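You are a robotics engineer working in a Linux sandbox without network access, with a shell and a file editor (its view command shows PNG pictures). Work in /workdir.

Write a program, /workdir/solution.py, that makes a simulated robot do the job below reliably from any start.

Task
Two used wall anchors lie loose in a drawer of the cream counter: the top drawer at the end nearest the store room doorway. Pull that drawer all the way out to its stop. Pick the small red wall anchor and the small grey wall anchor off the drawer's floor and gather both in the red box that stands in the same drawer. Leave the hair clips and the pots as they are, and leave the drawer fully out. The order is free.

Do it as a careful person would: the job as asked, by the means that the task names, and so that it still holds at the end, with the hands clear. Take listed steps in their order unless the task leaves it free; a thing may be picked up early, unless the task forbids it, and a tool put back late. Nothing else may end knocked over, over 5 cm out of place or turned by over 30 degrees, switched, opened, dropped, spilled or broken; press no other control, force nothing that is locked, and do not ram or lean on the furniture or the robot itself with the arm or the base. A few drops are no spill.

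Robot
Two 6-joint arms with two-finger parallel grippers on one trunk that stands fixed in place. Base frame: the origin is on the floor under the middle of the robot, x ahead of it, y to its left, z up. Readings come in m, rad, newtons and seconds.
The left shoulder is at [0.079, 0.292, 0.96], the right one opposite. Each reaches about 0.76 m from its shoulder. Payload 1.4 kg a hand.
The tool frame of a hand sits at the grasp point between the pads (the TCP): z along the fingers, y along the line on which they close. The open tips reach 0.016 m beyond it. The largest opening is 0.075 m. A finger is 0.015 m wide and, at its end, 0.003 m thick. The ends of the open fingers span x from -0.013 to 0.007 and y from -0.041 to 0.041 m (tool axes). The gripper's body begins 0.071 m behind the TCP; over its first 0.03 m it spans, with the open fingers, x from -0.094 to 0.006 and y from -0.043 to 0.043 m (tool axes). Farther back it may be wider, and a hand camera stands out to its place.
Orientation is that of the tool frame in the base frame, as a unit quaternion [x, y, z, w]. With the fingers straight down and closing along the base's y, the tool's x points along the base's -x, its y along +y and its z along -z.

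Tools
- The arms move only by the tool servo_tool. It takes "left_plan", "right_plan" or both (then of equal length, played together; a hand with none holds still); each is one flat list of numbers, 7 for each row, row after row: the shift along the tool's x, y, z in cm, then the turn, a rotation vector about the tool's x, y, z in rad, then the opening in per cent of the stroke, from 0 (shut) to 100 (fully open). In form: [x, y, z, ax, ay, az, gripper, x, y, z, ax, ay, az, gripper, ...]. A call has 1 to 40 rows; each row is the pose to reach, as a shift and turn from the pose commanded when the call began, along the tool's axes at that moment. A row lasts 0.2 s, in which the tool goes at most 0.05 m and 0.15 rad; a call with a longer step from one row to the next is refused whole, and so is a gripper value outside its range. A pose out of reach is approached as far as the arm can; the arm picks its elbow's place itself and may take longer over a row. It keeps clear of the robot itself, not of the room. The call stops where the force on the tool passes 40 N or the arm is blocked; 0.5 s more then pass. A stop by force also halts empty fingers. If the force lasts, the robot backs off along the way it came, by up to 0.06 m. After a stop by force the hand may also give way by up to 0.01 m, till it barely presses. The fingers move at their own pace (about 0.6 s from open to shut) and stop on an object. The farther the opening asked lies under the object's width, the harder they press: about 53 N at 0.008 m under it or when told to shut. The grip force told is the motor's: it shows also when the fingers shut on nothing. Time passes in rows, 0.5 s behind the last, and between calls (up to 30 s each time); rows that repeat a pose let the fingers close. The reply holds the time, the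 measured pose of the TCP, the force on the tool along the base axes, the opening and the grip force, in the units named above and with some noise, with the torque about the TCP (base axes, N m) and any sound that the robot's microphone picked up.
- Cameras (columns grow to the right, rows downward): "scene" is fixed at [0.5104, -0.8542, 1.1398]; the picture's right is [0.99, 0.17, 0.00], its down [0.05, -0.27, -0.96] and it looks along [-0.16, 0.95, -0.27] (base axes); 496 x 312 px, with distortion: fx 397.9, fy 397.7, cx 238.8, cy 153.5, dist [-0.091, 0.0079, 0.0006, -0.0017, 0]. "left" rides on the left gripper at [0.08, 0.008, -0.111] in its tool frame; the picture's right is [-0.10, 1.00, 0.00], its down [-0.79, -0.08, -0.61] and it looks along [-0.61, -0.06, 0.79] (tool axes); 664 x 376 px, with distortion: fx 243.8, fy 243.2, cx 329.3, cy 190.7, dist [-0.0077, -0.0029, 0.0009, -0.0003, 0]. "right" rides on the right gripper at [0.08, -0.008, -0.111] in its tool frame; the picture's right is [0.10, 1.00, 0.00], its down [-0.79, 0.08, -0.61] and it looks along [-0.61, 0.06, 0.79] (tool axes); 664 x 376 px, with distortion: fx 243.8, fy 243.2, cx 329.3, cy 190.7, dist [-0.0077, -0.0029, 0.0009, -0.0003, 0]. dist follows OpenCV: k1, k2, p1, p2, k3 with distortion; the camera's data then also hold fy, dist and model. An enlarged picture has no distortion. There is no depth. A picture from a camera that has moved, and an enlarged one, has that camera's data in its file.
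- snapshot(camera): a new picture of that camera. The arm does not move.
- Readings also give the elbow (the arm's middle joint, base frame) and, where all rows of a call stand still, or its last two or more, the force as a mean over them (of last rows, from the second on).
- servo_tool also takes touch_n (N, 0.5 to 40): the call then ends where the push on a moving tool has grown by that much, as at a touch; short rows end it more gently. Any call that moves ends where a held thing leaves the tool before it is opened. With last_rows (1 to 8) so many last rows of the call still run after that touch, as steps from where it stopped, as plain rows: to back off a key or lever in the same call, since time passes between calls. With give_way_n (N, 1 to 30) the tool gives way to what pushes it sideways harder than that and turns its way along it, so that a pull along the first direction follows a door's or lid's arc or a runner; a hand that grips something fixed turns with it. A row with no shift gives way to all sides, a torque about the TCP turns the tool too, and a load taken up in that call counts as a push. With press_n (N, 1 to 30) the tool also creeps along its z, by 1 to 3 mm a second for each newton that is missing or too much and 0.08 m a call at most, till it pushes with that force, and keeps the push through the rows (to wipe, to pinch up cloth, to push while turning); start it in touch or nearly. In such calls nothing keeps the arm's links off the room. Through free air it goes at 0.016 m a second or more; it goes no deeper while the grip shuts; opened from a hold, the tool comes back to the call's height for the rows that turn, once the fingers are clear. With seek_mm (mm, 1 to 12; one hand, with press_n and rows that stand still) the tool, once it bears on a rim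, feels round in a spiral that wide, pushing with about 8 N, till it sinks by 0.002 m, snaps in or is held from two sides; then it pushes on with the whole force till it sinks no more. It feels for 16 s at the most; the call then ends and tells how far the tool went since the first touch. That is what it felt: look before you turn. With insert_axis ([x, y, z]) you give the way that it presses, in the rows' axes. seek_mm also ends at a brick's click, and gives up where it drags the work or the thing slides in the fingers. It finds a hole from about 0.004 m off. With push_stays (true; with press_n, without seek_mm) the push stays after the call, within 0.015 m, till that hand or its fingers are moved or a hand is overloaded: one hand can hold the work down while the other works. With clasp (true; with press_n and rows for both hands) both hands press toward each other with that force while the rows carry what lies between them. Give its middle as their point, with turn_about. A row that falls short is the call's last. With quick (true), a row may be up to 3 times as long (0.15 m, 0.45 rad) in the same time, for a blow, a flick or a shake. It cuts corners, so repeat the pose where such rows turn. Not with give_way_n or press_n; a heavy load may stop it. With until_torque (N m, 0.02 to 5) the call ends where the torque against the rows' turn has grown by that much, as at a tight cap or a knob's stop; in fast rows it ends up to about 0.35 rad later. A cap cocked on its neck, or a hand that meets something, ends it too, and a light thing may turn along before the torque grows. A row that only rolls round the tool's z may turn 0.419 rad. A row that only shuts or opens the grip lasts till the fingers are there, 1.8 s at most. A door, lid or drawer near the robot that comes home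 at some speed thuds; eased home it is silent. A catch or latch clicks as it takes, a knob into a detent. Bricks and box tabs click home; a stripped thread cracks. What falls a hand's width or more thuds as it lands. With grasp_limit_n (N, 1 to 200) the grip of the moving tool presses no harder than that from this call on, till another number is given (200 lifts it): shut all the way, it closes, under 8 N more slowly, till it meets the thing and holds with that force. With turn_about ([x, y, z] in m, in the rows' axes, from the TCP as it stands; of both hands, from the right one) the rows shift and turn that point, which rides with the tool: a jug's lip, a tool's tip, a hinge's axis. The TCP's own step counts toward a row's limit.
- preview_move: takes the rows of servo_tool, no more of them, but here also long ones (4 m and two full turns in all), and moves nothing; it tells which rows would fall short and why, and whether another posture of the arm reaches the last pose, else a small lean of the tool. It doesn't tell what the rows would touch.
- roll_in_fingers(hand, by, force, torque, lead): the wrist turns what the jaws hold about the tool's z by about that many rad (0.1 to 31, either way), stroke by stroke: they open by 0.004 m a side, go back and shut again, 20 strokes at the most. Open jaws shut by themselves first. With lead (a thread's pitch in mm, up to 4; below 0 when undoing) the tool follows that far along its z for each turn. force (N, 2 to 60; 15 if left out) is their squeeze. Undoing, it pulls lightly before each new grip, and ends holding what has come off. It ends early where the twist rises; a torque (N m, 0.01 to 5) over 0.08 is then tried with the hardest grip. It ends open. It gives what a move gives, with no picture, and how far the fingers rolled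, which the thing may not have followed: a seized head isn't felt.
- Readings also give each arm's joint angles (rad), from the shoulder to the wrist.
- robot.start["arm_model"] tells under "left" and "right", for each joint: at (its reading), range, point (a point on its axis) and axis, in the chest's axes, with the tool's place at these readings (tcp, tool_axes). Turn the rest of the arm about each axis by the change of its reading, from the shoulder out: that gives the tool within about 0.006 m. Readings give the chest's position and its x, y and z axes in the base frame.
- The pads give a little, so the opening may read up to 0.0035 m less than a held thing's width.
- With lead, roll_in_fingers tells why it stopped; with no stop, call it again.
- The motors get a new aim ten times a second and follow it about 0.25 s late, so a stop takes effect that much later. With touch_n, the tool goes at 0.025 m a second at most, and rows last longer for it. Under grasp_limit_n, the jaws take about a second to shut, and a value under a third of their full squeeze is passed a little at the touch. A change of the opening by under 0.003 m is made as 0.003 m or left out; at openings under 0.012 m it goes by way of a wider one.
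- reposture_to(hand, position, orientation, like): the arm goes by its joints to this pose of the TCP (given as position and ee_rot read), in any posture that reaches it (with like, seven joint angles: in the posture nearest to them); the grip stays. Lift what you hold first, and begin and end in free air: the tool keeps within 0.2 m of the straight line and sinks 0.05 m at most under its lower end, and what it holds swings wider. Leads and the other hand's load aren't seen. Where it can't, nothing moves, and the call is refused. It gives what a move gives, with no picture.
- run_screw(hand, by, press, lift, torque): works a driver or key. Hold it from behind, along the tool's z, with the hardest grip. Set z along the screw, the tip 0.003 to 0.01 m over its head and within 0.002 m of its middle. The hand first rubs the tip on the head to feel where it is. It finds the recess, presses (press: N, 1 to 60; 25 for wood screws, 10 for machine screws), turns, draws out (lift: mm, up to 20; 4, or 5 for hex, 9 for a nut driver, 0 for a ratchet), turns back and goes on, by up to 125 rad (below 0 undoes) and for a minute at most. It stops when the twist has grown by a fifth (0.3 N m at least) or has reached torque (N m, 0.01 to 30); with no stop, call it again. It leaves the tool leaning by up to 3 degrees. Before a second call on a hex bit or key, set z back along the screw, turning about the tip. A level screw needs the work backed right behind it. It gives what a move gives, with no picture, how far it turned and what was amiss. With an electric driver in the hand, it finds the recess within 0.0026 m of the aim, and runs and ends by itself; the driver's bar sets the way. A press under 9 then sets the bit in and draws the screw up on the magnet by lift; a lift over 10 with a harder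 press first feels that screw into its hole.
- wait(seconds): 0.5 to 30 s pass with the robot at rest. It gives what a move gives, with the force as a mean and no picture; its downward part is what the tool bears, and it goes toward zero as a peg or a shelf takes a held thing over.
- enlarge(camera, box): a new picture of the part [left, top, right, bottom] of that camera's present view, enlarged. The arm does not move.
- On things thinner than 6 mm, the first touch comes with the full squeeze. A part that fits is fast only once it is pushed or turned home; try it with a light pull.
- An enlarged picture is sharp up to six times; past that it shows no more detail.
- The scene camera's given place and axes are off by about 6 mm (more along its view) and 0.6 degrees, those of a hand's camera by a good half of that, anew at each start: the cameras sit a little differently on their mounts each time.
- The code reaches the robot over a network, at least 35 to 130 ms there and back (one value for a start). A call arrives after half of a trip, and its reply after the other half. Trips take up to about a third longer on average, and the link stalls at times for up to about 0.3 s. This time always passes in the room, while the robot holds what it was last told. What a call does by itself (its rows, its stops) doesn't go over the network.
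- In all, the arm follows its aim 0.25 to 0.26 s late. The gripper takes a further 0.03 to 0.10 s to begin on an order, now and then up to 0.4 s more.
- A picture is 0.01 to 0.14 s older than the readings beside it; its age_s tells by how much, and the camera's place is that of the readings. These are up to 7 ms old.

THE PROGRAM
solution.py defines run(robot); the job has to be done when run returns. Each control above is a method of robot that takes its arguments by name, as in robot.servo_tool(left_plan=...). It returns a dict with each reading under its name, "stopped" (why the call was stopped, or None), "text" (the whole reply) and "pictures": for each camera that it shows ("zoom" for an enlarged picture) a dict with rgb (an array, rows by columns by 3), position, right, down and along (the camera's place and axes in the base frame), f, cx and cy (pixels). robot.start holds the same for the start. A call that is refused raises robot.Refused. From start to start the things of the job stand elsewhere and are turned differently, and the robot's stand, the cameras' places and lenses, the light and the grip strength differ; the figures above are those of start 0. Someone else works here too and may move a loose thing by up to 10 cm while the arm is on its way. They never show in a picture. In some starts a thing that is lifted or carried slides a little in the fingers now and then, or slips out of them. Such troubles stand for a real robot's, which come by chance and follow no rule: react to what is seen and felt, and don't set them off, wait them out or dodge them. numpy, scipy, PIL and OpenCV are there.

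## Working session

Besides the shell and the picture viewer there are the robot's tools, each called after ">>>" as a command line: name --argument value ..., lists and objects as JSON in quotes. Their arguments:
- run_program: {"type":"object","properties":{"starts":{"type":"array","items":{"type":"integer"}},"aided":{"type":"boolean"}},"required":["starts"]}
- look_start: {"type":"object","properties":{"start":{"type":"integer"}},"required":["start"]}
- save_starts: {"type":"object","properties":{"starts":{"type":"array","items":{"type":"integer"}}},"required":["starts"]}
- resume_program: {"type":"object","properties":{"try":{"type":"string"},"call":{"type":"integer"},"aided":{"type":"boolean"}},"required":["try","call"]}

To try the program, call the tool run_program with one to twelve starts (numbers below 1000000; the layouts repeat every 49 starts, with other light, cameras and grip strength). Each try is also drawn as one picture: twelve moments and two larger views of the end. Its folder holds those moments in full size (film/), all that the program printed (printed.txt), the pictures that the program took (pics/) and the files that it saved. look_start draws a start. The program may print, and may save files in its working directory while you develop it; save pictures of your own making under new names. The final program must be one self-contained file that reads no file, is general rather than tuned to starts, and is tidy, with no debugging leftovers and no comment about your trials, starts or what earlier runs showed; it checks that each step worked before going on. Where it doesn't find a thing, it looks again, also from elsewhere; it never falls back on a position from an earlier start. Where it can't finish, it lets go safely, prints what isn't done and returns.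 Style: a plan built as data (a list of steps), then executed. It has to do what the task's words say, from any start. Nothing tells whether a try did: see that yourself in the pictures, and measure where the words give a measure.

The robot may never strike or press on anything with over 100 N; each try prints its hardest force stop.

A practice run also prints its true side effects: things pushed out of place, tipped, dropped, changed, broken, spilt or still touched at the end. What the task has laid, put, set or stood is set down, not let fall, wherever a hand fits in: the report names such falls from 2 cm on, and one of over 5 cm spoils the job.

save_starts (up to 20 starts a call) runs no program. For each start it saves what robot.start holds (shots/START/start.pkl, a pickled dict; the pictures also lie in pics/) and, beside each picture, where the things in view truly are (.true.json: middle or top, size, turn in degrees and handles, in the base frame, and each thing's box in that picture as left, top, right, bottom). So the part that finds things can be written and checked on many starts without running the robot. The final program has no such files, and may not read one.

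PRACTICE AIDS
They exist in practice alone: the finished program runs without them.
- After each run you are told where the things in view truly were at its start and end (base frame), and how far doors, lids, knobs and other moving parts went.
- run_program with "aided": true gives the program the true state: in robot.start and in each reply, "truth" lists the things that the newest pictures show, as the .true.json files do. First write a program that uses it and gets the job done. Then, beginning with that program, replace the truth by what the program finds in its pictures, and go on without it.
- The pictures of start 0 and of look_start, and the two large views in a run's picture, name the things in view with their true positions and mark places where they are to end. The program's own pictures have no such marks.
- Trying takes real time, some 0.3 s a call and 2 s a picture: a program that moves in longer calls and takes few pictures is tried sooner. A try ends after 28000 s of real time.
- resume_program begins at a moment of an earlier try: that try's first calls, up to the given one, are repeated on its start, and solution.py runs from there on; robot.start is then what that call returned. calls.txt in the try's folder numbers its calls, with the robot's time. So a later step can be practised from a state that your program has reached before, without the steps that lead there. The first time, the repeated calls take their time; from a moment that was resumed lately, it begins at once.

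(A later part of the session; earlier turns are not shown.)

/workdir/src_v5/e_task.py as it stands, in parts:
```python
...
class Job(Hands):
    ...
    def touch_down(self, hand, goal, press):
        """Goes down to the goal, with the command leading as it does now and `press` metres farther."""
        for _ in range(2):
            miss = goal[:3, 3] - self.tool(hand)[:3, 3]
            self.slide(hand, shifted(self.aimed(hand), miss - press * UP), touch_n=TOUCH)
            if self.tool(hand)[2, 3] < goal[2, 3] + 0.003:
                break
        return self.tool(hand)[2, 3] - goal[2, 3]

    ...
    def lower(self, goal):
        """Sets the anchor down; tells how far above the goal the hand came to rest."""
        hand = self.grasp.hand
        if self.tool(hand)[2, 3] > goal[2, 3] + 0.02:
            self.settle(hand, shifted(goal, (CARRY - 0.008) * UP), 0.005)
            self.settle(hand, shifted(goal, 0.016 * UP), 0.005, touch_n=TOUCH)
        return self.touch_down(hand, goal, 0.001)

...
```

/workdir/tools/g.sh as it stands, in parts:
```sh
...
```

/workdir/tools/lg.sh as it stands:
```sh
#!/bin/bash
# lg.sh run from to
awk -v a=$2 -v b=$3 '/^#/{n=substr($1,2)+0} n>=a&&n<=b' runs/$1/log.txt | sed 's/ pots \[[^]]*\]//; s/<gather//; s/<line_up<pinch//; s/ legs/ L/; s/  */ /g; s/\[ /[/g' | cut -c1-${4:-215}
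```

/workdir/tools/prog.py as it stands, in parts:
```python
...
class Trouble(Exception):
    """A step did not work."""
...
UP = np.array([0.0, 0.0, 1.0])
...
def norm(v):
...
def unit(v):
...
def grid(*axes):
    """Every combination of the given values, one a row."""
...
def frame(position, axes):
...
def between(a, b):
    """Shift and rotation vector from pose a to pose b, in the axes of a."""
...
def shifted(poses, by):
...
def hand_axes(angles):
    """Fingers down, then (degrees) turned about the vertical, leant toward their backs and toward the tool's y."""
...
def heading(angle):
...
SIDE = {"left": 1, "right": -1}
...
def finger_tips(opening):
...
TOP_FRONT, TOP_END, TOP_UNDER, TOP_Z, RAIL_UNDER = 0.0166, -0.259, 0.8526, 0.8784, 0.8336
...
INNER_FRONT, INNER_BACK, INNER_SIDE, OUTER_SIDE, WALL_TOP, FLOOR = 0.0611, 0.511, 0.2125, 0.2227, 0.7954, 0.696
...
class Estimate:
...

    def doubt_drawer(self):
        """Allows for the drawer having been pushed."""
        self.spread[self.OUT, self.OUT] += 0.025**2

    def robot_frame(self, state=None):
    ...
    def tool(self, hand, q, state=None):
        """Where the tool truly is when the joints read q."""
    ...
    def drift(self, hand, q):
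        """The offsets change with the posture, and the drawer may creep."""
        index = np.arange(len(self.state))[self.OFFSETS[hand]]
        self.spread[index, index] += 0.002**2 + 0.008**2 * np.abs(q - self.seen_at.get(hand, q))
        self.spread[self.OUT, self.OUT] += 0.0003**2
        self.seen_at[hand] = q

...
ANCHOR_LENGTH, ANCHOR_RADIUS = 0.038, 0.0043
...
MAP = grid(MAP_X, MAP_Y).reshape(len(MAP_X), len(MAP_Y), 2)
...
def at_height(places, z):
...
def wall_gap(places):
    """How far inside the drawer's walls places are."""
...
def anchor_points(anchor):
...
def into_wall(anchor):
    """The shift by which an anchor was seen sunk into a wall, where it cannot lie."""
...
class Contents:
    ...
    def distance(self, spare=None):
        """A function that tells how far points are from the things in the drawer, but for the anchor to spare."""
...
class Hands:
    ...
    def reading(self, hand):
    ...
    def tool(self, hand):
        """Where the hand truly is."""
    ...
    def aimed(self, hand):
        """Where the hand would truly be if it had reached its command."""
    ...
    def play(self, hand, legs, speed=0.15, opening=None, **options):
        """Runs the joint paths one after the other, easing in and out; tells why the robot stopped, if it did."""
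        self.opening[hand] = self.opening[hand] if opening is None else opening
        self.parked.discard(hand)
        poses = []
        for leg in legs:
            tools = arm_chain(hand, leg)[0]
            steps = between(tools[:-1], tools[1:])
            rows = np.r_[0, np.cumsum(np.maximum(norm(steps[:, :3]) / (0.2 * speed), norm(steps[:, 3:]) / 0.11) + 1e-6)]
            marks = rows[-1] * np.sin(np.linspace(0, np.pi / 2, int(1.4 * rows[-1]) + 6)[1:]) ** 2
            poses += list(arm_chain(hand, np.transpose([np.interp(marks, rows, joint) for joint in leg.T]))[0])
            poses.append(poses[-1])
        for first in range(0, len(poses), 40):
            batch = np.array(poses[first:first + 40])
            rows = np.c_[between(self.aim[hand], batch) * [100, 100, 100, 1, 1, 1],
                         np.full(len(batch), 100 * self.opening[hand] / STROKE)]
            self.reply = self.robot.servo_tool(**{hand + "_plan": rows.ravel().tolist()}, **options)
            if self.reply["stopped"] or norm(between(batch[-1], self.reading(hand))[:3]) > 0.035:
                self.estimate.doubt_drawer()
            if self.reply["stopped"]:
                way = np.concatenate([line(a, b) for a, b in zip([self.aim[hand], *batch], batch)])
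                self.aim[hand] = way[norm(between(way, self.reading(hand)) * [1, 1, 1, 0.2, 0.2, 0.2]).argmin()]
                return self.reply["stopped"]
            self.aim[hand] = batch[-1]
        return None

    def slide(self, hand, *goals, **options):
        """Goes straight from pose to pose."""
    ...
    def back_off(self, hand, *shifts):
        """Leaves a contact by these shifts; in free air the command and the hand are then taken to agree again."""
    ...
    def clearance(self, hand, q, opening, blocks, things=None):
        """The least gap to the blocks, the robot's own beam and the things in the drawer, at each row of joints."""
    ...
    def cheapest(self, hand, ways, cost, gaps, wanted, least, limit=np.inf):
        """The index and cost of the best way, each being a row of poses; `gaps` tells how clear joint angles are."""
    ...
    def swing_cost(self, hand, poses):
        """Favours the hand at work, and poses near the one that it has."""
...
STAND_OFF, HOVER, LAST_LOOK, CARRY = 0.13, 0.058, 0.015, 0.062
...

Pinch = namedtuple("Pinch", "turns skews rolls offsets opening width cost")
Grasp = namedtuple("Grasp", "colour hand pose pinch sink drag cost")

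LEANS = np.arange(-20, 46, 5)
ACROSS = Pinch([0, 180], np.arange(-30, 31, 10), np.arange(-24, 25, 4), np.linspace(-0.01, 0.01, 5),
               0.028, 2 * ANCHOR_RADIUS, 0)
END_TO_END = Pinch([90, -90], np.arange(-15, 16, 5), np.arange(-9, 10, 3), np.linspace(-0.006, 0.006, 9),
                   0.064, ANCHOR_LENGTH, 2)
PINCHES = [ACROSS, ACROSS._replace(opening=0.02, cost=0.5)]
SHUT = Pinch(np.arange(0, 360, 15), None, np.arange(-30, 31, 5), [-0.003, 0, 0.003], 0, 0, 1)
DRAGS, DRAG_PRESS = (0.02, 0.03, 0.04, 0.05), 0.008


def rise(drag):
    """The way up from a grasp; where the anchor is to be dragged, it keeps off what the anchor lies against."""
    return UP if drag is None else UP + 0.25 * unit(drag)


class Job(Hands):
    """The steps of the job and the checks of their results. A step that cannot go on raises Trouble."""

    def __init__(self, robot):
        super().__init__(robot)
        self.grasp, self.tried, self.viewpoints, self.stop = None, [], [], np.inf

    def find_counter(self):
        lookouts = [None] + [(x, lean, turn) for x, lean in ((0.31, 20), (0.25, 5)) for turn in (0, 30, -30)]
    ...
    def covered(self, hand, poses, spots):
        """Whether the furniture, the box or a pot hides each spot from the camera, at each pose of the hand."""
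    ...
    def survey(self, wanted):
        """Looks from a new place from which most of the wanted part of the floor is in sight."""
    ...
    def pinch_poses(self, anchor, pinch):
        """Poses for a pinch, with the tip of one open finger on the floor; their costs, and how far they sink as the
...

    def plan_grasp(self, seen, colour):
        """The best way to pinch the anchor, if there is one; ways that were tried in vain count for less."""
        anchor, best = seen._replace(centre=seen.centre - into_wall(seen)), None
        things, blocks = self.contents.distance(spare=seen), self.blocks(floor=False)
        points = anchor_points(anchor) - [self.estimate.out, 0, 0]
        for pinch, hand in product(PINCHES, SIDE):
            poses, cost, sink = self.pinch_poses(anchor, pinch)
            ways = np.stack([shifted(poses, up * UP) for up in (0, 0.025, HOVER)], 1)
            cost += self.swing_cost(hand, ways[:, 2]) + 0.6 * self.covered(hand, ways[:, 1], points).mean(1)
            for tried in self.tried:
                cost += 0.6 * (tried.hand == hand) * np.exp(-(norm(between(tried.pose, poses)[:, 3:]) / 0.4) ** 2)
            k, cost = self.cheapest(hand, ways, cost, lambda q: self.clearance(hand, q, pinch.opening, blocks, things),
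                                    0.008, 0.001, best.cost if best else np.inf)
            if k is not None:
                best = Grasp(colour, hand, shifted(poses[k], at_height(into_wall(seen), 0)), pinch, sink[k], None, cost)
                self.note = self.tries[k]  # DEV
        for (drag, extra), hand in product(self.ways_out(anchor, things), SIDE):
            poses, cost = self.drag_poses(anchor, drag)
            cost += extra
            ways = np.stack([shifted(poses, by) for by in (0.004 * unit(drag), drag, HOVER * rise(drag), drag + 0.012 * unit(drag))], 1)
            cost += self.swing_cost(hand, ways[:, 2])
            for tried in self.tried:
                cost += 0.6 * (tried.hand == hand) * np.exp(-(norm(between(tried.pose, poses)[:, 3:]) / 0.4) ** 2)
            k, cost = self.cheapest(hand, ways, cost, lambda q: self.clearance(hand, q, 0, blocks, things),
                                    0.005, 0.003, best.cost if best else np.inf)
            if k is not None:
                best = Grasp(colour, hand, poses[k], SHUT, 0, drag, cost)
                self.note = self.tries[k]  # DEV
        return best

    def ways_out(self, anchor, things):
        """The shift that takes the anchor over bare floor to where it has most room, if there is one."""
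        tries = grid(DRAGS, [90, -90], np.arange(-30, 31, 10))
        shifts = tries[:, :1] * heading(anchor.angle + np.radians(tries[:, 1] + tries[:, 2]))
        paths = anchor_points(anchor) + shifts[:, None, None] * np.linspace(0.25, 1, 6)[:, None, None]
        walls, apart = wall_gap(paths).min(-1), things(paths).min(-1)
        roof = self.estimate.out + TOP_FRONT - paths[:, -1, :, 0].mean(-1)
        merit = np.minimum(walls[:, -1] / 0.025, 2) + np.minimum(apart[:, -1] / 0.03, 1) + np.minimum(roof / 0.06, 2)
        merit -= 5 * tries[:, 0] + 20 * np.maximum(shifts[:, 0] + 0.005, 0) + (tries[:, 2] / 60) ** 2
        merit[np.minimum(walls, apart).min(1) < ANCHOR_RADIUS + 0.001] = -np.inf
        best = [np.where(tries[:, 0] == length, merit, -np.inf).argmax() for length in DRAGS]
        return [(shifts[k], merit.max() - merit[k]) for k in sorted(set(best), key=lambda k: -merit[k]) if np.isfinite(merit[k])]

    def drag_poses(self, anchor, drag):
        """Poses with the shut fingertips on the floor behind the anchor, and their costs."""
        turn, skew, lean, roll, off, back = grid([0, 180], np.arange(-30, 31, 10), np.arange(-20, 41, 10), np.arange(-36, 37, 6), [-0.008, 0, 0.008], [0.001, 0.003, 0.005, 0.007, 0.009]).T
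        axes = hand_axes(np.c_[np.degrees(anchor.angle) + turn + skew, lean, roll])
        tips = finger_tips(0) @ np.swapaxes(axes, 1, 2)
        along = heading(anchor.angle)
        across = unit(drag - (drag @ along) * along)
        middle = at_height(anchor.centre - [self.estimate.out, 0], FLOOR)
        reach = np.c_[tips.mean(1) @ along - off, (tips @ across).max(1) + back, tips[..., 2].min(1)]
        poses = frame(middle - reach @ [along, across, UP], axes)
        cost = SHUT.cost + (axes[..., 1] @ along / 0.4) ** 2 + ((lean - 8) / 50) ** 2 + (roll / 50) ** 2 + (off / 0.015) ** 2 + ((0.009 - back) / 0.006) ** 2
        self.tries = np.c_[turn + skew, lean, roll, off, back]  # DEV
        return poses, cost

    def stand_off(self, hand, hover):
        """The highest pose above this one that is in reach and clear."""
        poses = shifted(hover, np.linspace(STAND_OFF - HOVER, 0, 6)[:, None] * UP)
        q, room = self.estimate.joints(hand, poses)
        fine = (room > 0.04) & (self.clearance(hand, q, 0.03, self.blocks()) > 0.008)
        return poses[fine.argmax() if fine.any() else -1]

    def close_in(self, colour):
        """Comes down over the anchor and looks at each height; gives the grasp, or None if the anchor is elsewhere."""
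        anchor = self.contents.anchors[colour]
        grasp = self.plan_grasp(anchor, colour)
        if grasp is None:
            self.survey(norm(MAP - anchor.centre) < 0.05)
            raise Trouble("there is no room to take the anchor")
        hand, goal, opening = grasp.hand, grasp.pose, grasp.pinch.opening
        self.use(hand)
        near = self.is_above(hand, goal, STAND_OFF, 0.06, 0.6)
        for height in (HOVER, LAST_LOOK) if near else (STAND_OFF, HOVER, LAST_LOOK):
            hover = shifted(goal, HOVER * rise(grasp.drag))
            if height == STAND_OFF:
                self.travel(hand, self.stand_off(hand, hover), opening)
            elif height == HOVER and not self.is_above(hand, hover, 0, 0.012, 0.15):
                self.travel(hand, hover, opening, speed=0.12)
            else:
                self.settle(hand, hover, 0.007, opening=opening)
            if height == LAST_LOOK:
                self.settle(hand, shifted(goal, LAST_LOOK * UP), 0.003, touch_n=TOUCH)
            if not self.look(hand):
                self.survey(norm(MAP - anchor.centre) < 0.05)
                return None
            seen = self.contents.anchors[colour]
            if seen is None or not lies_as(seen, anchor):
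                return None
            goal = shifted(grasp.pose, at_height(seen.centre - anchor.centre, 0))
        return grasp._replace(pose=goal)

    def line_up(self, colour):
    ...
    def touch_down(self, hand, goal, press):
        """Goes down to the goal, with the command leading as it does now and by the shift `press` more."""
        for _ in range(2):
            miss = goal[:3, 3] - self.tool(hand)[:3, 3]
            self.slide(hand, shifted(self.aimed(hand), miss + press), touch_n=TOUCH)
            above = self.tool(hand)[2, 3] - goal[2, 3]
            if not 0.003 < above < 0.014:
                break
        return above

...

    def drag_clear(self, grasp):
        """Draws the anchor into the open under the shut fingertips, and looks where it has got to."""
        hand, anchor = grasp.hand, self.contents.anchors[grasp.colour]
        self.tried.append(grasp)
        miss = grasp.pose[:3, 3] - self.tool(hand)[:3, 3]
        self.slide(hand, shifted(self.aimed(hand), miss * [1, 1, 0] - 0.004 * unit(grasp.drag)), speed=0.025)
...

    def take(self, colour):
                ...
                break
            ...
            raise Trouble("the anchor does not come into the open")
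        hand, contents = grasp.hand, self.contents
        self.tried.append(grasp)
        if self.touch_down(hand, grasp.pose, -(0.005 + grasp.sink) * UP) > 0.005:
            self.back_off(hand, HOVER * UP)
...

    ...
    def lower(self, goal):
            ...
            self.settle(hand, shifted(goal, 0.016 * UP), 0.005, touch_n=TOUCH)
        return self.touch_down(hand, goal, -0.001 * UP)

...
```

```bash
cd /workdir; python - <<'E'
import sys,re;sys.path.insert(0,'tools'); from ed import sub
s=open('src/e_task.py').read()
a=s.index('Pinch = namedtuple');b=s.index('class Job(Hands)')
s=s[:a]+'''Pinch = namedtuple("Pinch", "turns skews rolls offsets opening width cost")
Grasp = namedtuple("Grasp", "colour hand pose pinch sink sweep cost")

LEANS = np.arange(-20, 46, 5)
ACROSS = Pinch([0, 180], np.arange(-30, 31, 10), np.arange(-24, 25, 4), np.linspace(-0.01, 0.01, 5),
               0.028, 2 * ANCHOR_RADIUS, 0)
END_TO_END = Pinch([90, -90], np.arange(-15, 16, 5), np.arange(-9, 10, 3), np.linspace(-0.006, 0.006, 9),
                   0.064, ANCHOR_LENGTH, 2)
PINCHES = [ACROSS, ACROSS._replace(opening=0.02, cost=0.5), END_TO_END, END_TO_END._replace(opening=0.053, cost=2.8)]
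SHUT = Pinch(ACROSS.turns, ACROSS.skews, np.arange(-36, 37, 6), [-0.008, 0, 0.008], 0, 0, 0.5)
SWEEPS = 0.04, 0.05, 0.03, 0.02


def rise(sweep):
    """The way up from a grasp; before a sweep it keeps off what the anchor lies against."""
    return UP if sweep is None else UP + 0.25 * unit(sweep)


'''+s[b:]
a=s.index('    def plan_grasp');b=s.index('    def stand_off')
s=s[:a]+'''    def ways_out(self, anchor, things):
        """For each length of sweep, the shift over bare floor that leaves the anchor most room, and its cost."""
        turn, skew = grid([90, -90], SHUT.skews).T
        for length in SWEEPS:
            shifts = length * heading(anchor.angle + np.radians(turn + skew))
            paths = anchor_points(anchor) + shifts[:, None, None] * np.linspace(0.25, 1, 6)[:, None, None]
            walls, apart = wall_gap(paths).min(-1), things(paths).min(-1)
            roof = self.estimate.out + TOP_FRONT - anchor.centre[0] - shifts[:, 0]
            cramped = np.maximum(1 - np.c_[walls[:, -1], apart[:, -1], roof] / [0.05, 0.03, 0.11], 0) @ [2, 1, 2]
            cost = cramped + 5 * length + 20 * np.maximum(shifts[:, 0] + 0.005, 0) + (skew / 60) ** 2
            cost[np.minimum(walls, apart).min(1) < ANCHOR_RADIUS + 0.001] = np.inf
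            if np.isfinite(cost.min()):
                yield shifts[cost.argmin()], cost.min()

    def sweep_poses(self, anchor, sweep):
        """Poses with the shut fingertips on the floor behind the anchor, and their costs."""
        backs = np.linspace(0.001, 0.009, 5)
        turn, skew, lean, roll, off, back = grid(SHUT.turns, SHUT.skews, LEANS[::2], SHUT.rolls, SHUT.offsets, backs).T
        axes, along = hand_axes(np.c_[np.degrees(anchor.angle) + turn + skew, lean, roll]), heading(anchor.angle)
        across, tips = unit(sweep - sweep @ along * along), finger_tips(0) @ np.swapaxes(axes, 1, 2)
        reach = np.c_[tips.mean(1) @ along - off, (tips @ across).max(1) + back, tips[..., 2].min(1)]
        poses = frame(at_height(anchor.centre - [self.estimate.out, 0], FLOOR) - reach @ [along, across, UP], axes)
        cost = SHUT.cost + (axes[..., 1] @ along / 0.4) ** 2 + ((lean - 8) / 50) ** 2 + (roll / 50) ** 2
        self.tries = np.c_[turn + skew, lean, roll, off, back]  # DEV
        return poses, cost + (off / 0.015) ** 2 + ((backs[-1] - back) / 0.006) ** 2

    def approaches(self, anchor, things):
        """Pinches and sweeps: the fingers' setting, poses, costs, sinks, the sweep, and shifts that must be clear."""
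        for pinch in PINCHES:
            yield pinch, *self.pinch_poses(anchor, pinch), None, np.outer([0, 0.025, HOVER], UP)
        swept = sum(tried.sweep is not None for tried in self.tried)
        for sweep, extra in self.ways_out(anchor, things):
            poses, cost = self.sweep_poses(anchor, sweep)
            ahead = 0.006 * unit(sweep)
            yield SHUT, poses, cost + extra + swept, 0 * cost, sweep, (ahead, sweep + ahead, HOVER * rise(sweep))

    def plan_grasp(self, seen, colour):
        """The best way to pinch the anchor or to sweep it clear, if any; ways that were tried count for less."""
        anchor, best = seen._replace(centre=seen.centre - into_wall(seen)), None
        things, blocks = self.contents.distance(spare=seen), self.blocks(floor=False)
        points = anchor_points(anchor) - [self.estimate.out, 0, 0]
        for pinch, poses, own, sink, sweep, shifts in self.approaches(anchor, things):
            ways = np.stack([shifted(poses, by) for by in shifts], 1)
            for hand in SIDE if best is None or own.min() < best.cost else ():
                cost = own + self.swing_cost(hand, ways[:, 2]) + 0.6 * self.covered(hand, ways[:, 1], points).mean(1)
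                for tried in self.tried:
                    cost += 0.6 * (tried.hand == hand) * np.exp(-(norm(between(tried.pose, poses)[:, 3:]) / 0.4) ** 2)
                k, cost = self.cheapest(hand, ways, cost,
                                        lambda q: self.clearance(hand, q, pinch.opening, blocks, things),
                                        0.008, 0.001, best.cost if best else np.inf)
                if k is not None:
                    goal = shifted(poses[k], at_height(into_wall(seen), 0))
                    best = Grasp(colour, hand, goal, pinch, sink[k], sweep, cost)
                    self.note = self.tries[k]  # DEV
        return best

'''+s[b:]
a=s.index('    def drag_clear');b=s.index('        hand, contents = grasp.hand, self.contents\n        self.tried.append(grasp)\n        if self.touch')
s=s[:a]+'''    def glide(self, hand, goal):
        """Goes level toward the goal, with the command leading as it does now."""
        miss = goal[:3, 3] - self.tool(hand)[:3, 3]
        self.slide(hand, shifted(self.aimed(hand), miss * [1, 1, 0]), speed=0.025)

    def sweep_clear(self, grasp):
        """Brings the shut fingers down along what the anchor lies against, and sweeps it into the open."""
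        hand, anchors = grasp.hand, self.contents.anchors
        behind, ahead = shifted(grasp.pose, -0.003 * unit(grasp.sweep)), shifted(grasp.pose, grasp.sweep)
        self.tried.append(grasp)
        self.glide(hand, behind)
        if self.touch_down(hand, behind, 0.008) < 0.011:
            self.glide(hand, ahead)
            self.glide(hand, ahead)
        self.back_off(hand, HOVER * UP)
        expected, anchors[grasp.colour] = anchors[grasp.colour].centre + grasp.sweep[:2], None
        self.survey(norm(MAP - expected) < 0.03)

    def take(self, colour):
        for _ in range(3):
            if (grasp := self.line_up(colour)).sweep is None:
                break
            self.sweep_clear(grasp)
        else:
            raise Trouble("the anchor does not come into the open")
'''+s[b:]
s=s.replace('grasp.drag','grasp.sweep')
open('src/e_task.py','w').write(s)
sub('e','''and by the shift `press` more."""''','''and `press` metres farther."""''')
sub('e','''miss + press), touch_n''','''miss - press * UP), touch_n''')
sub('e','''self.touch_down(hand, goal, -0.001 * UP)''','''self.touch_down(hand, goal, 0.001)''')
sub('e','''-(0.005 + grasp.sink) * UP)''','''0.005 + grasp.sink)''')
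sub('e','''self.estimate.doubt_drawer()
        self.survey''','''self.estimate.doubt_drawer(0.003)
        self.survey''')
sub('d','''self.estimate.doubt_drawer()''','''self.estimate.doubt_drawer(0.02)''')
sub('b','''    def doubt_drawer(self):
        """Allows for the drawer having been pushed."""
        self.spread[self.OUT, self.OUT] += 0.025**2
''','''    def doubt_drawer(self, by):
        """Allows for the drawer having moved by about that much."""
        self.spread[self.OUT, self.OUT] += by**2
''')
sub('b','''        self.spread[self.OUT, self.OUT] += 0.0003**2
''','''        self.doubt_drawer(0.0003)
''')
sub('d','''norm(between(batch[-1], self.reading(hand))[:3]) > 0.035''','''norm(between(batch[-1], self.reading(hand))[:3]) > 0.04''')
E
sed -i 's/r\.drag/r.sweep/g' tools/dev.py; sed -i 's/g\.drag/g.sweep/g' tools/t32.py
tools/build.sh tools/dev.py; export OMP_NUM_THREADS=1; python tools/t32.py; awk 'length>120 && !/# DEV$/' tools/prog.py
```

```text
  grasp [ 332. -202.] 18 left [  0.  20. -36.] [8. 7.] 0 cost 3.95 7.2s
     drag [-7.  49.5  0. ] tip [ 347.6 -209.4  703.1  347.3 -204.4  699.8  337.8 -212.6  699.3  337.4 -207.6  696. ]
  grasp [ 325.  -152.5] 18 right [-10.  20.  -4.] [0.] 0.028 cost 0.79 1.2s
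  grasp [ 332. -208.] 0 right [  0.  30. -30.] [0. 3.] 0 cost 6.04 9.2s
     drag [-8.7 49.2  0. ] tip [ 336.  -216.2  704.1  337.5 -211.   701.5  326.5 -216.2  698.6  328.  -211.   696. ]
  grasp [ 323.3 -158.8] 0 right [ 0. 20.  0.] [0.] 0.028 cost 0.71 1.0s
  grasp [ 272. -197.] 175 left [180.  20. -24.] [0. 5.] 0 cost 3.54 6.8s
     drag [21.1 45.3  0. ] tip [ 275.8 -207.9  702.1  277.1 -202.5  699.8  265.5 -207.   698.3  266.8 -201.6  696. ]
  grasp [ 293.1 -151.7] 175 right [180.  20.   0.] [0.] 0.028 cost 0.32 0.9s
  grasp [ 267. -197.] 5 right [  0.  10. -30.] [0. 7.] 0 cost 1.44 4.7s
     drag [-10.4  38.6   0. ] tip [ 273.2 -208.7  700.9  273.3 -203.5  697.9  262.4 -209.6  699.   262.5 -204.4  696. ]
  grasp [ 256.6 -158.4] 5 right [ 0. 10. -4.] [0.] 0.028 cost 0.27 1.0s
  grasp [ 215. -200.] 175 right [180.  10. -30.] [0. 7.] 0 cost 1.87 7.1s
     drag [-3.5 39.8  0. ] tip [ 219.1 -212.6  700.9  220.  -207.5  697.9  208.3 -211.7  699.   209.3 -206.5  696. ]
  grasp [ 211.5 -160.2] 175 right [180.  15.  -4.] [0.] 0.028 cost 0.33 0.9s
  grasp [ 211. -188.] 166 right [190.  10. -24.] [0. 9.] 0 cost 1.70 5.4s
     drag [ 1.4 20.   0. ] tip [ 212.9 -203.4  700.3  213.7 -198.   697.9  202.1 -202.6  698.4  202.9 -197.2  696. ]
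  grasp [ 212.4 -168. ] 166 right [190.  10. -12.] [0. 7.] 0 cost 1.32 3.9s
```

>>> run_program --starts '[111,160,50,99,56,65,87,51,64,77,86,93]' --aided true

```text
start 111: the program ran to its end; ended at 477 s after 138 calls; force stops 0; side effects: none; picture: runs/023_start111/film.png
truly, at the start (base frame, m): grooming counter far right top drawer middle [0.809, 0.05, 0.729], slid to 0.0 (shut 0.0, open 0.39); hair brush middle [0.71, 0.262, 0.895], turned -88.0 degrees
truly, at the end (base frame, m): grooming counter far right top drawer middle [0.42, 0.05, 0.729], slid to 0.3893 (shut 0.0, open 0.39); wall anchor middle [0.445, -0.083, 0.703], turned -166.0 degrees; spent battery box middle [0.446, -0.096, 0.719], turned 104.0 degrees; wall anchor middle [0.452, -0.111, 0.703], turned 11.0 degrees; hair clip middle [0.38, 0.213, 0.699], turned -90.0 degrees; hair clip middle [0.411, 0.215, 0.699], turned -91.0 degrees
truly, parts that move: grooming counter far right top drawer slides from 0 (shut) to 390 (open) mm: 0 at the start, 0 to 390 on the way, 389.3 at the end; grooming counter far right second drawer slides from 0 (shut) to 390 (open) mm: 0 at the start, 0 to 0 on the way, 0 at the end; pink toothbrush button slides from 0 (shut) to 3 (open) mm: -0 at the start, -0 to -0 on the way, -0 at the end; blue toothbrush button slides from 0 (shut) to 3 (open) mm: -0 at the start, -0 to -0 on the way, -0 at the end
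TROUBLE put the grey anchor in the box - the anchor is not in sight
TROUBLE put the grey anchor in the box - the anchor is not in sight

start 160: the program ran to its end; ended at 786 s after 201 calls; force stops 0; side effects: none; picture: runs/023_start160/film.png
truly, at the start (base frame, m): grooming counter far right top drawer middle [0.809, 0.05, 0.729], slid to 0.0 (shut 0.0, open 0.39)
truly, at the end (base frame, m): grooming counter far right top drawer middle [0.42, 0.05, 0.729], slid to 0.3896 (shut 0.0, open 0.39); wall anchor middle [0.445, -0.085, 0.703], turned -174.0 degrees; spent battery box middle [0.445, -0.096, 0.719], turned 104.0 degrees; hair clip middle [0.38, 0.213, 0.699], turned -90.0 degrees; hair clip middle [0.411, 0.215, 0.699], turned -91.0 degrees
truly, parts that move: grooming counter far right top drawer slides from 0 (shut) to 390 (open) mm: 0 at the start, 0 to 390 on the way, 389.6 at the end; grooming counter far right second drawer slides from 0 (shut) to 390 (open) mm: 0 at the start, 0 to 0 on the way, 0 at the end; pink toothbrush button slides from 0 (shut) to 3 (open) mm: -0 at the start, -0 to -0 on the way, -0 at the end
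TROUBLE put the grey anchor in the box - the anchor is not in sight
TROUBLE put the grey anchor in the box - the anchor is not in sight
TROUBLE put the grey anchor in the box - the anchor is not in sight
TROUBLE put the grey anchor in the box - the anchor is not in sight
TROUBLE put the grey anchor in the box - the anchor is not in sight
TROUBLE put the grey anchor in the box - the anchor is not in sight
TROUBLE put the grey anchor in the box - the anchor is not in sight
TROUBLE put the grey anchor in the box - the anchor is not in sight
TROUBLE put the grey anchor in the box - the anchor is not in sight
TROUBLE put the grey anchor in the box - the anchor is not in sight
Not done: put the grey anchor in the box (the anchor is not in sight)

start 50: the program ran to its end; ended at 995 s after 257 calls; force stops 0; side effects: none; picture: runs/023_start50/film.png
truly, at the start (base frame, m): grooming counter far right top drawer middle [0.859, 0.1, 0.729], slid to 0.0 (shut 0.0, open 0.39)
truly, at the end (base frame, m): grooming counter far right top drawer middle [0.469, 0.1, 0.729], slid to 0.3899 (shut 0.0, open 0.39); wall anchor middle [0.453, 0.0, 0.703], turned -88.0 degrees; spent battery box middle [0.467, 0.0, 0.719], turned 0.0 degrees; wall anchor middle [0.53, -0.045, 0.7], turned -2.0 degrees; hair clip middle [0.398, 0.264, 0.699], turned -90.0 degrees; hair clip middle [0.429, 0.266, 0.699], turned -91.0 degrees; hair clip middle [0.458, 0.266, 0.699], turned -91.0 degrees; hair clip middle [0.398, 0.189, 0.699], turned -87.0 degrees
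truly, parts that move: grooming counter far right top drawer slides from 0 (shut) to 390 (open) mm: 0 at the start, 0 to 390 on the way, 389.9 at the end; grooming counter far right second drawer slides from 0 (shut) to 390 (open) mm: 0 at the start, 0 to 0 on the way, 0 at the end; pink toothbrush button slides from 0 (shut) to 3 (open) mm: -0 at the start, -0 to -0 on the way, -0 at the end
TROUBLE put the grey anchor in the box - the anchor is not in sight
TROUBLE put the grey anchor in the box - the anchor is not in sight
TROUBLE put the grey anchor in the box - the anchor is not in sight
TROUBLE put the grey anchor in the box - the anchor is not in sight
TROUBLE put the grey anchor in the box - the anchor is not in sight
TROUBLE put the grey anchor in the box - the anchor is not in sight
TROUBLE put the grey anchor in the box - the anchor is not in sight
TROUBLE put the grey anchor in the box - the anchor is not in sight
TROUBLE put the grey anchor in the box - the anchor is not in sight
TROUBLE put the grey anchor in the box - the anchor is not in sight
Not done: put the grey anchor in the box (the anchor is not in sight)

start 99: the program ran to its end; ended at 384 s after 117 calls; force stops 0; side effects: none; picture: runs/023_start99/film.png
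truly, at the start (base frame, m): grooming counter far right top drawer middle [0.859, 0.1, 0.729], slid to 0.0 (shut 0.0, open 0.39)
truly, at the end (base frame, m): grooming counter far right top drawer middle [0.469, 0.1, 0.729], slid to 0.3899 (shut 0.0, open 0.39); wall anchor middle [0.447, 0.002, 0.703], turned -90.0 degrees; spent battery box middle [0.464, 0.002, 0.719], turned -1.0 degrees; wall anchor middle [0.484, -0.01, 0.703], turned 104.0 degrees; hair clip middle [0.398, 0.263, 0.699], turned -90.0 degrees; hair clip middle [0.429, 0.265, 0.699], turned -91.0 degrees; hair clip middle [0.458, 0.265, 0.699], turned -91.0 degrees; hair clip middle [0.398, 0.188, 0.699], turned -87.0 degrees
truly, parts that move: grooming counter far right top drawer slides from 0 (shut) to 390 (open) mm: 0 at the start, 0 to 390 on the way, 389.9 at the end; grooming counter far right second drawer slides from 0 (shut) to 390 (open) mm: 0 at the start, 0 to 0 on the way, 0 at the end; pink toothbrush button slides from 0 (shut) to 3 (open) mm: -0 at the start, -0 to -0 on the way, -0 at the end

start 56: the program ran to its end; ended at 286 s after 93 calls; force stops 0; side effects: none; picture: runs/023_start56/film.png
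truly, at the start (base frame, m): grooming counter far right top drawer middle [0.809, 0.05, 0.729], slid to 0.0 (shut 0.0, open 0.39); hair brush middle [0.71, 0.262, 0.895], turned -88.0 degrees
truly, at the end (base frame, m): grooming counter far right top drawer middle [0.419, 0.05, 0.729], slid to 0.3898 (shut 0.0, open 0.39); wall anchor middle [0.315, -0.068, 0.703], turned 102.0 degrees; spent battery box middle [0.327, -0.078, 0.719], turned 105.0 degrees; wall anchor middle [0.34, -0.088, 0.703], turned -91.0 degrees
truly, parts that move: grooming counter far right top drawer slides from 0 (shut) to 390 (open) mm: 0 at the start, 0 to 390 on the way, 389.8 at the end; grooming counter far right second drawer slides from 0 (shut) to 390 (open) mm: 0 at the start, 0 to 0 on the way, 0 at the end; pink toothbrush button slides from 0 (shut) to 3 (open) mm: -0 at the start, -0 to -0 on the way, -0 at the end; blue toothbrush button slides from 0 (shut) to 3 (open) mm: -0 at the start, -0 to -0 on the way, -0 at the end

start 65: the program ran to its end; ended at 290 s after 95 calls; force stops 0; side effects: none; picture: runs/023_start65/film.png
truly, at the start (base frame, m): grooming counter far right top drawer middle [0.859, 0.05, 0.729], slid to 0.0 (shut 0.0, open 0.39)
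truly, at the end (base frame, m): grooming counter far right top drawer middle [0.469, 0.05, 0.729], slid to 0.3899 (shut 0.0, open 0.39); wall anchor middle [0.437, -0.028, 0.703], turned -80.0 degrees; spent battery box middle [0.444, -0.028, 0.719], turned -3.0 degrees; wall anchor middle [0.413, -0.04, 0.703], turned -93.0 degrees
truly, parts that move: grooming counter far right top drawer slides from 0 (shut) to 390 (open) mm: 0 at the start, 0 to 390 on the way, 389.9 at the end; grooming counter far right second drawer slides from 0 (shut) to 390 (open) mm: 0 at the start, 0 to 0 on the way, 0 at the end; pink toothbrush button slides from 0 (shut) to 3 (open) mm: -0 at the start, -0 to -0 on the way, -0 at the end; blue toothbrush button slides from 0 (shut) to 3 (open) mm: -0 at the start, -0 to -0 on the way, -0 at the end

start 87: the program ran to its end; ended at 301 s after 99 calls; force stops 0; side effects: none; picture: runs/023_start87/film.png
truly, at the start (base frame, m): grooming counter far right top drawer middle [0.809, 0.0, 0.729], slid to 0.0 (shut 0.0, open 0.39); hair brush middle [0.71, 0.212, 0.895], turned -88.0 degrees
truly, at the end (base frame, m): grooming counter far right top drawer middle [0.419, 0.0, 0.729], slid to 0.3899 (shut 0.0, open 0.39); wall anchor middle [0.373, -0.07, 0.703], turned -151.0 degrees; spent battery box middle [0.362, -0.078, 0.719], turned 29.0 degrees; wall anchor middle [0.336, -0.081, 0.703], turned -64.0 degrees
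truly, parts that move: grooming counter far right top drawer slides from 0 (shut) to 390 (open) mm: 0 at the start, 0 to 390 on the way, 389.9 at the end; pink toothbrush button slides from 0 (shut) to 3 (open) mm: -0 at the start, -0 to -0 on the way, -0 at the end; grooming counter far right second drawer slides from 0 (shut) to 390 (open) mm: 0 at the start, 0 to 0 on the way, 0 at the end; hair dryer switch slides from 0 (shut) to 28 (open) mm: -0 at the start, -0 to -0 on the way, -0 at the end; blue toothbrush button slides from 0 (shut) to 3 (open) mm: -0 at the start, -0 to -0 on the way, -0 at the end

start 51: the program ran to its end; ended at 233 s after 77 calls; force stops 0; side effects: none; picture: runs/023_start51/film.png
truly, at the start (base frame, m): grooming counter far right top drawer middle [0.759, 0.0, 0.729], slid to 0.0 (shut 0.0, open 0.39); hair brush middle [0.66, 0.212, 0.895], turned -88.0 degrees
truly, at the end (base frame, m): grooming counter far right top drawer middle [0.369, 0.0, 0.729], slid to 0.3897 (shut 0.0, open 0.39); wall anchor middle [0.31, -0.147, 0.703], turned -113.0 degrees; spent battery box middle [0.282, -0.143, 0.719], turned -37.0 degrees; wall anchor middle [0.27, -0.151, 0.703], turned 65.0 degrees
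truly, parts that move: grooming counter far right top drawer slides from 0 (shut) to 390 (open) mm: 0 at the start, 0 to 390 on the way, 389.7 at the end; grooming counter far right second drawer slides from 0 (shut) to 390 (open) mm: 0 at the start, 0 to 0 on the way, 0 at the end; pink toothbrush button slides from 0 (shut) to 3 (open) mm: -0 at the start, -0 to -0 on the way, -0 at the end

start 64: the program ran to its end; ended at 253 s after 86 calls; force stops 0; side effects: none; picture: runs/023_start64/film.png
truly, at the start (base frame, m): grooming counter far right top drawer middle [0.859, 0.0, 0.729], slid to 0.0 (shut 0.0, open 0.39)
truly, at the end (base frame, m): grooming counter far right top drawer middle [0.469, 0.0, 0.729], slid to 0.39 (shut 0.0, open 0.39); wall anchor middle [0.376, -0.146, 0.703], turned -90.0 degrees; spent battery box middle [0.367, -0.133, 0.719], turned 180.0 degrees; wall anchor middle [0.328, -0.15, 0.703], turned -99.0 degrees
truly, parts that move: grooming counter far right top drawer slides from 0 (shut) to 390 (open) mm: 0 at the start, 0 to 390 on the way, 390 at the end; grooming counter far right second drawer slides from 0 (shut) to 390 (open) mm: 0 at the start, 0 to 0 on the way, 0 at the end; pink toothbrush button slides from 0 (shut) to 3 (open) mm: -0 at the start, -0 to -0 on the way, -0 at the end; blue toothbrush button slides from 0 (shut) to 3 (open) mm: -0 at the start, -0 to -0 on the way, -0 at the end

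start 77: the program ran to its end; ended at 301 s after 96 calls; force stops 0; side effects: none; picture: runs/023_start77/film.png
truly, at the start (base frame, m): grooming counter far right top drawer middle [0.859, 0.1, 0.729], slid to 0.0 (shut 0.0, open 0.39); hair brush middle [0.76, 0.312, 0.895], turned -88.0 degrees
truly, at the end (base frame, m): grooming counter far right top drawer middle [0.469, 0.1, 0.729], slid to 0.3899 (shut 0.0, open 0.39); wall anchor middle [0.393, -0.052, 0.703], turned -92.0 degrees; spent battery box middle [0.406, -0.056, 0.719], turned 162.0 degrees; wall anchor middle [0.406, -0.067, 0.703], turned 52.0 degrees; hair clip middle [0.345, 0.174, 0.699], turned -90.0 degrees; hair clip middle [0.376, 0.176, 0.699], turned -91.0 degrees
truly, parts that move: grooming counter far right top drawer slides from 0 (shut) to 390 (open) mm: 0 at the start, 0 to 390 on the way, 389.9 at the end; grooming counter far right second drawer slides from 0 (shut) to 390 (open) mm: 0 at the start, 0 to 0 on the way, 0 at the end; pink toothbrush button slides from 0 (shut) to 3 (open) mm: -0 at the start, -0 to -0 on the way, -0 at the end

start 86: the program ran to its end; ended at 310 s after 97 calls; force stops 0; side effects: none; picture: runs/023_start86/film.png
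truly, at the start (base frame, m): grooming counter far right top drawer middle [0.859, 0.05, 0.729], slid to 0.0 (shut 0.0, open 0.39)
truly, at the end (base frame, m): grooming counter far right top drawer middle [0.469, 0.05, 0.729], slid to 0.3899 (shut 0.0, open 0.39); wall anchor middle [0.395, -0.127, 0.703], turned -119.0 degrees; spent battery box middle [0.387, -0.098, 0.719], turned 110.0 degrees; wall anchor middle [0.374, -0.087, 0.703], turned -83.0 degrees
truly, parts that move: grooming counter far right top drawer slides from 0 (shut) to 390 (open) mm: 0 at the start, 0 to 390 on the way, 389.9 at the end; grooming counter far right second drawer slides from 0 (shut) to 390 (open) mm: 0 at the start, 0 to 0 on the way, 0 at the end; pink toothbrush button slides from 0 (shut) to 3 (open) mm: -0 at the start, -0 to -0 on the way, -0 at the end

start 93: the program ran to its end; ended at 338 s after 113 calls; force stops 0; side effects: none; picture: runs/023_start93/film.png
truly, at the start (base frame, m): grooming counter far right top drawer middle [0.859, 0.05, 0.729], slid to 0.0 (shut 0.0, open 0.39); hair brush middle [0.76, 0.263, 0.895], turned -88.0 degrees
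truly, at the end (base frame, m): grooming counter far right top drawer middle [0.469, 0.05, 0.729], slid to 0.3897 (shut 0.0, open 0.39); wall anchor middle [0.428, -0.055, 0.703], turned -72.0 degrees; spent battery box middle [0.415, -0.041, 0.719], turned 106.0 degrees; wall anchor middle [0.412, -0.061, 0.703], turned -68.0 degrees
truly, parts that move: grooming counter far right top drawer slides from 0 (shut) to 390 (open) mm: 0 at the start, 0 to 390 on the way, 389.7 at the end; grooming counter far right second drawer slides from 0 (shut) to 390 (open) mm: 0 at the start, 0 to 0 on the way, 0 at the end; pink toothbrush button slides from 0 (shut) to 3 (open) mm: -0 at the start, -0 to -0 on the way, -0 at the end
```

```bash
cd /workdir; for r in 111 160 50; do echo "== $r"; tools/g.sh 023_start$r 'travel<\|back_off<\|<lower\|let_go\|carry_to\|settle<' | head -32; done
```

```text
== 111
#51 LOOK l  ['389.5', '389.6']  (240 -146 y104) (332 -202 y18)
#57 LOOK l  ['389.6', '389.6'] grey(333 -201 y18 n1) (240 -146 y104) (332 -202 y18)
#60 LOOK r  ['389.6', '389.6'] grey(332 -201 y18 n2) (240 -146 y104) (332 -202 y18)
 GRASP right [180. 20. -36.] off [0. 5.] open 0 cost 4.14 [-6.5 49.6 0. ] z 712.2
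#62 LOOK r  ['389.6', '389.6'] grey(335 -200 y18 n3) (240 -146 y104) (332 -202 y18)
#64 LOOK r  ['389.6', '389.6'] grey(333 -201 y19 n4) (240 -146 y104) (332 -202 y18)
#69 r glide<sweep_clear<take [329.5 -203.7 724.9] lag [1.2 3.5 4.7] 0.6d F [0.6 0.6 0.2] w 0.0
#70 r touch_down<sweep_clear<take [330.5 -204.8 714.2] lag [1.4 1.5 14.7] 0.5d F [-7.1 -3.1 5. ] w 0.0
#71 r glide<sweep_clear<take [327. -156.3 711. ] lag [5.1 -4.5 11.5] 1.4d F [-4.9 -5.5 3. ] w 0.0
#72 r glide<sweep_clear<take [324. -147.8 710.9] lag [5.7 -2.1 11.4] 1.4d F [-5.9 -5.5 3.5] w 0.0
#75 LOOK r  ['389.4', '389.4']  (239 -146 y104) (317 -147 y21)
TROUBLE put the grey anchor in the box - the anchor is not in sight
TROUBLE put the grey anchor in the box - the anchor is not in sight
#111 LOOK r  ['389.3', '389.4'] grey(318 -146 y20 n1) (239 -146 y104) (317 -147 y21)
#113 LOOK r  ['389.6', '389.4'] grey(320 -145 y22 n2) (239 -146 y104) (317 -147 y21)
 GRASP right [170. 20. 0.] off [0.] open 0.028 cost 0.92 z 713.4
#122 r touch_down<take [315.5 -145.9 712.2] lag [2.8 3.8 10.9] 0.7d F [0.6 1.1 4.2] w 28.0
#123 r grip<take [316.3 -146.5 712.4] lag [3.6 3.2 11.1] 0.9d F [1.7 2.4 4.2] w 15.2
#124 r grip<take [316.6 -147.2 712. ] lag [3.9 2.5 10.7] 1.0d F [-3.4 -1.6 4.2] w 8.0
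 RELEASE [-12. 0.] [15. 20. -10. 2. 0.9] z 720.1
#127 LOOK r  ['389.5', '389.3']  (240 -146 y104)
== 160
#56 LOOK l  ['389.3', '389.9']  (240 -146 y104) (332 -202 y18)
#61 LOOK r  ['389.4', '389.9'] grey(334 -201 y18 n1) (240 -146 y104) (332 -202 y18)
#63 LOOK r  ['389.4', '389.9'] grey(332 -201 y18 n2) (240 -146 y104) (332 -202 y18)
 GRASP right [190. 10. -36.] off [0. 5.] open 0 cost 3.68 [-7. 49.5 0. ] z 711.7
#65 LOOK r  ['389.4', '389.9'] grey(332 -200 y17 n3) (240 -146 y104) (332 -202 y18)
#67 LOOK r  ['389.4', '389.9'] grey(337 -201 y18 n4) (240 -146 y104) (332 -202 y18)
#72 r glide<sweep_clear<take [333.2 -200.6 724.6] lag [0.5 6.6 5. ] 0.8d F [-0.7 1.2 0.8] w 0.0
#73 r touch_down<sweep_clear<take [338. -200.9 711.6] lag [3.5 9.5 12.9] 1.6d F [-4.4 -0.3 4.9] w 0.0
#74 r glide<sweep_clear<take [329.7 -165.8 710.2] lag [5.8 -5. 11.5] 1.5d F [-2. -2.9 3.3] w 0.0
#75 r glide<sweep_clear<take [326.8 -151.6 710.2] lag [5.1 -5.3 11.5] 1.3d F [-4.9 -6. 3.5] w 0.0
#78 LOOK r  ['389.1', '389.6']  (240 -146 y104) (319 -157 y24)
TROUBLE put the grey anchor in the box - the anchor is not in sight
TROUBLE put the grey anchor in the box - the anchor is not in sight
TROUBLE put the grey anchor in the box - the anchor is not in sight
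TROUBLE put the grey anchor in the box - the anchor is not in sight
TROUBLE put the grey anchor in the box - the anchor is not in sight
TROUBLE put the grey anchor in the box - the anchor is not in sight
TROUBLE put the grey anchor in the box - the anchor is not in sight
TROUBLE put the grey anchor in the box - the anchor is not in sight
TROUBLE put the grey anchor in the box - the anchor is not in sight
TROUBLE put the grey anchor in the box - the anchor is not in sight
Not done: put the grey anchor in the box (the anchor is not in sight)
== 50
#57 LOOK l  ['387.5', '389.9'] grey(283 -197 y174 n6) (212 -100 y0) (272 -197 y175)
 GRASP left [180. 20. -30.] off [0. 7.] open 0 cost 3.03 [-1.3 20. 0. ] z 712.8
#59 LOOK l  ['387.2', '389.9'] grey(276 -197 y175 n7) (212 -100 y0) (272 -197 y175)
 GRASP left [180. 20. -30.] off [-8. 9.] open 0 cost 3.26 [-1.8 19.9 0. ] z 712.8
#61 LOOK l  ['387.3', '389.9'] grey(272 -198 y175 n8) (212 -100 y0) (272 -197 y175)
#67 LOOK l NOFIT ['387.3', '389.9'] grey(272 -198 y175 n8) (212 -100 y0) (272 -197 y175)
#69 LOOK l  ['387.2', '389.9'] grey(274 -196 y176 n9) (212 -100 y0) (272 -197 y175)
 GRASP left [180. 20. -24.] off [-8. 5.] open 0 cost 3.66 [3.6 49.9 0. ] z 713.3
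#71 LOOK l  ['387.1', '389.9'] grey(276 -196 y176 n10) (212 -100 y0) (272 -197 y175)
#73 LOOK l  ['387.0', '389.9'] grey(274 -196 y176 n11) (212 -100 y0) (272 -197 y175)
#80 LOOK l  ['386.9', '389.9'] grey(277 -197 y175 n12) (212 -100 y0) (272 -196 y176)
#81 l glide<sweep_clear<take [282.1 -200.4 736.3] lag [3.4 -0.7 6.7] 0.8d F [-6. 4.4 1.3] w 0.0
#82 l touch_down<sweep_clear<take [282.9 -203.1 712.5] lag [5.4 -2.6 13.9] 1.3d F [-4.7 3.3 4.2] w 0.0
#83 l glide<sweep_clear<take [282.9 -165.6 712.5] lag [3.7 -19.9 13.9] 4.1d F [5.5 -5.1 0.9] w 0.0
#84 l glide<sweep_clear<take [284.7 -149.1 712.5] lag [3.7 -20.7 13.9] 4.1d F [4.8 -4.3 0.5] w 0.0
#88 LOOK r  ['387.2', '389.9']  (212 -100 y0) (275 -145 y178)
#95 LOOK l  ['388.6', '389.9'] grey(279 -145 y179 n1) (212 -100 y0) (275 -145 y178)
#99 LOOK l  ['388.6', '389.9']  (212 -100 y0) (275 -145 y178)
#108 LOOK r  ['389.1', '389.9'] grey(279 -145 y180 n1) (212 -100 y0) (275 -145 y178)
#113 LOOK l  ['389.2', '389.9']  (212 -100 y0) (275 -145 y178)
TROUBLE put the grey anchor in the box - the anchor is not in sight
TROUBLE put the grey anchor in the box - the anchor is not in sight
TROUBLE put the grey anchor in the box - the anchor is not in sight
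#151 LOOK l  ['390.1', '389.9'] grey(279 -145 y180 n1) (212 -100 y0) (275 -145 y178)
#157 LOOK l  ['390.0', '389.9']  (212 -100 y0) (275 -145 y178)
TROUBLE put the grey anchor in the box - the anchor is not in sight
#178 LOOK r  ['389.9', '389.9'] grey(280 -145 y0 n1) (212 -100 y0) (275 -145 y178)
#183 LOOK l  ['389.8', '389.9']  (212 -100 y0) (275 -145 y178)
TROUBLE put the grey anchor in the box - the anchor is not in sight
#198 LOOK r  ['390.0', '389.9'] grey(281 -145 y179 n1) (212 -100 y0) (275 -145 y178)
#203 LOOK l  ['389.8', '389.9']  (212 -100 y0) (275 -145 y178)
TROUBLE put the grey anchor in the box - the anchor is not in sight
```

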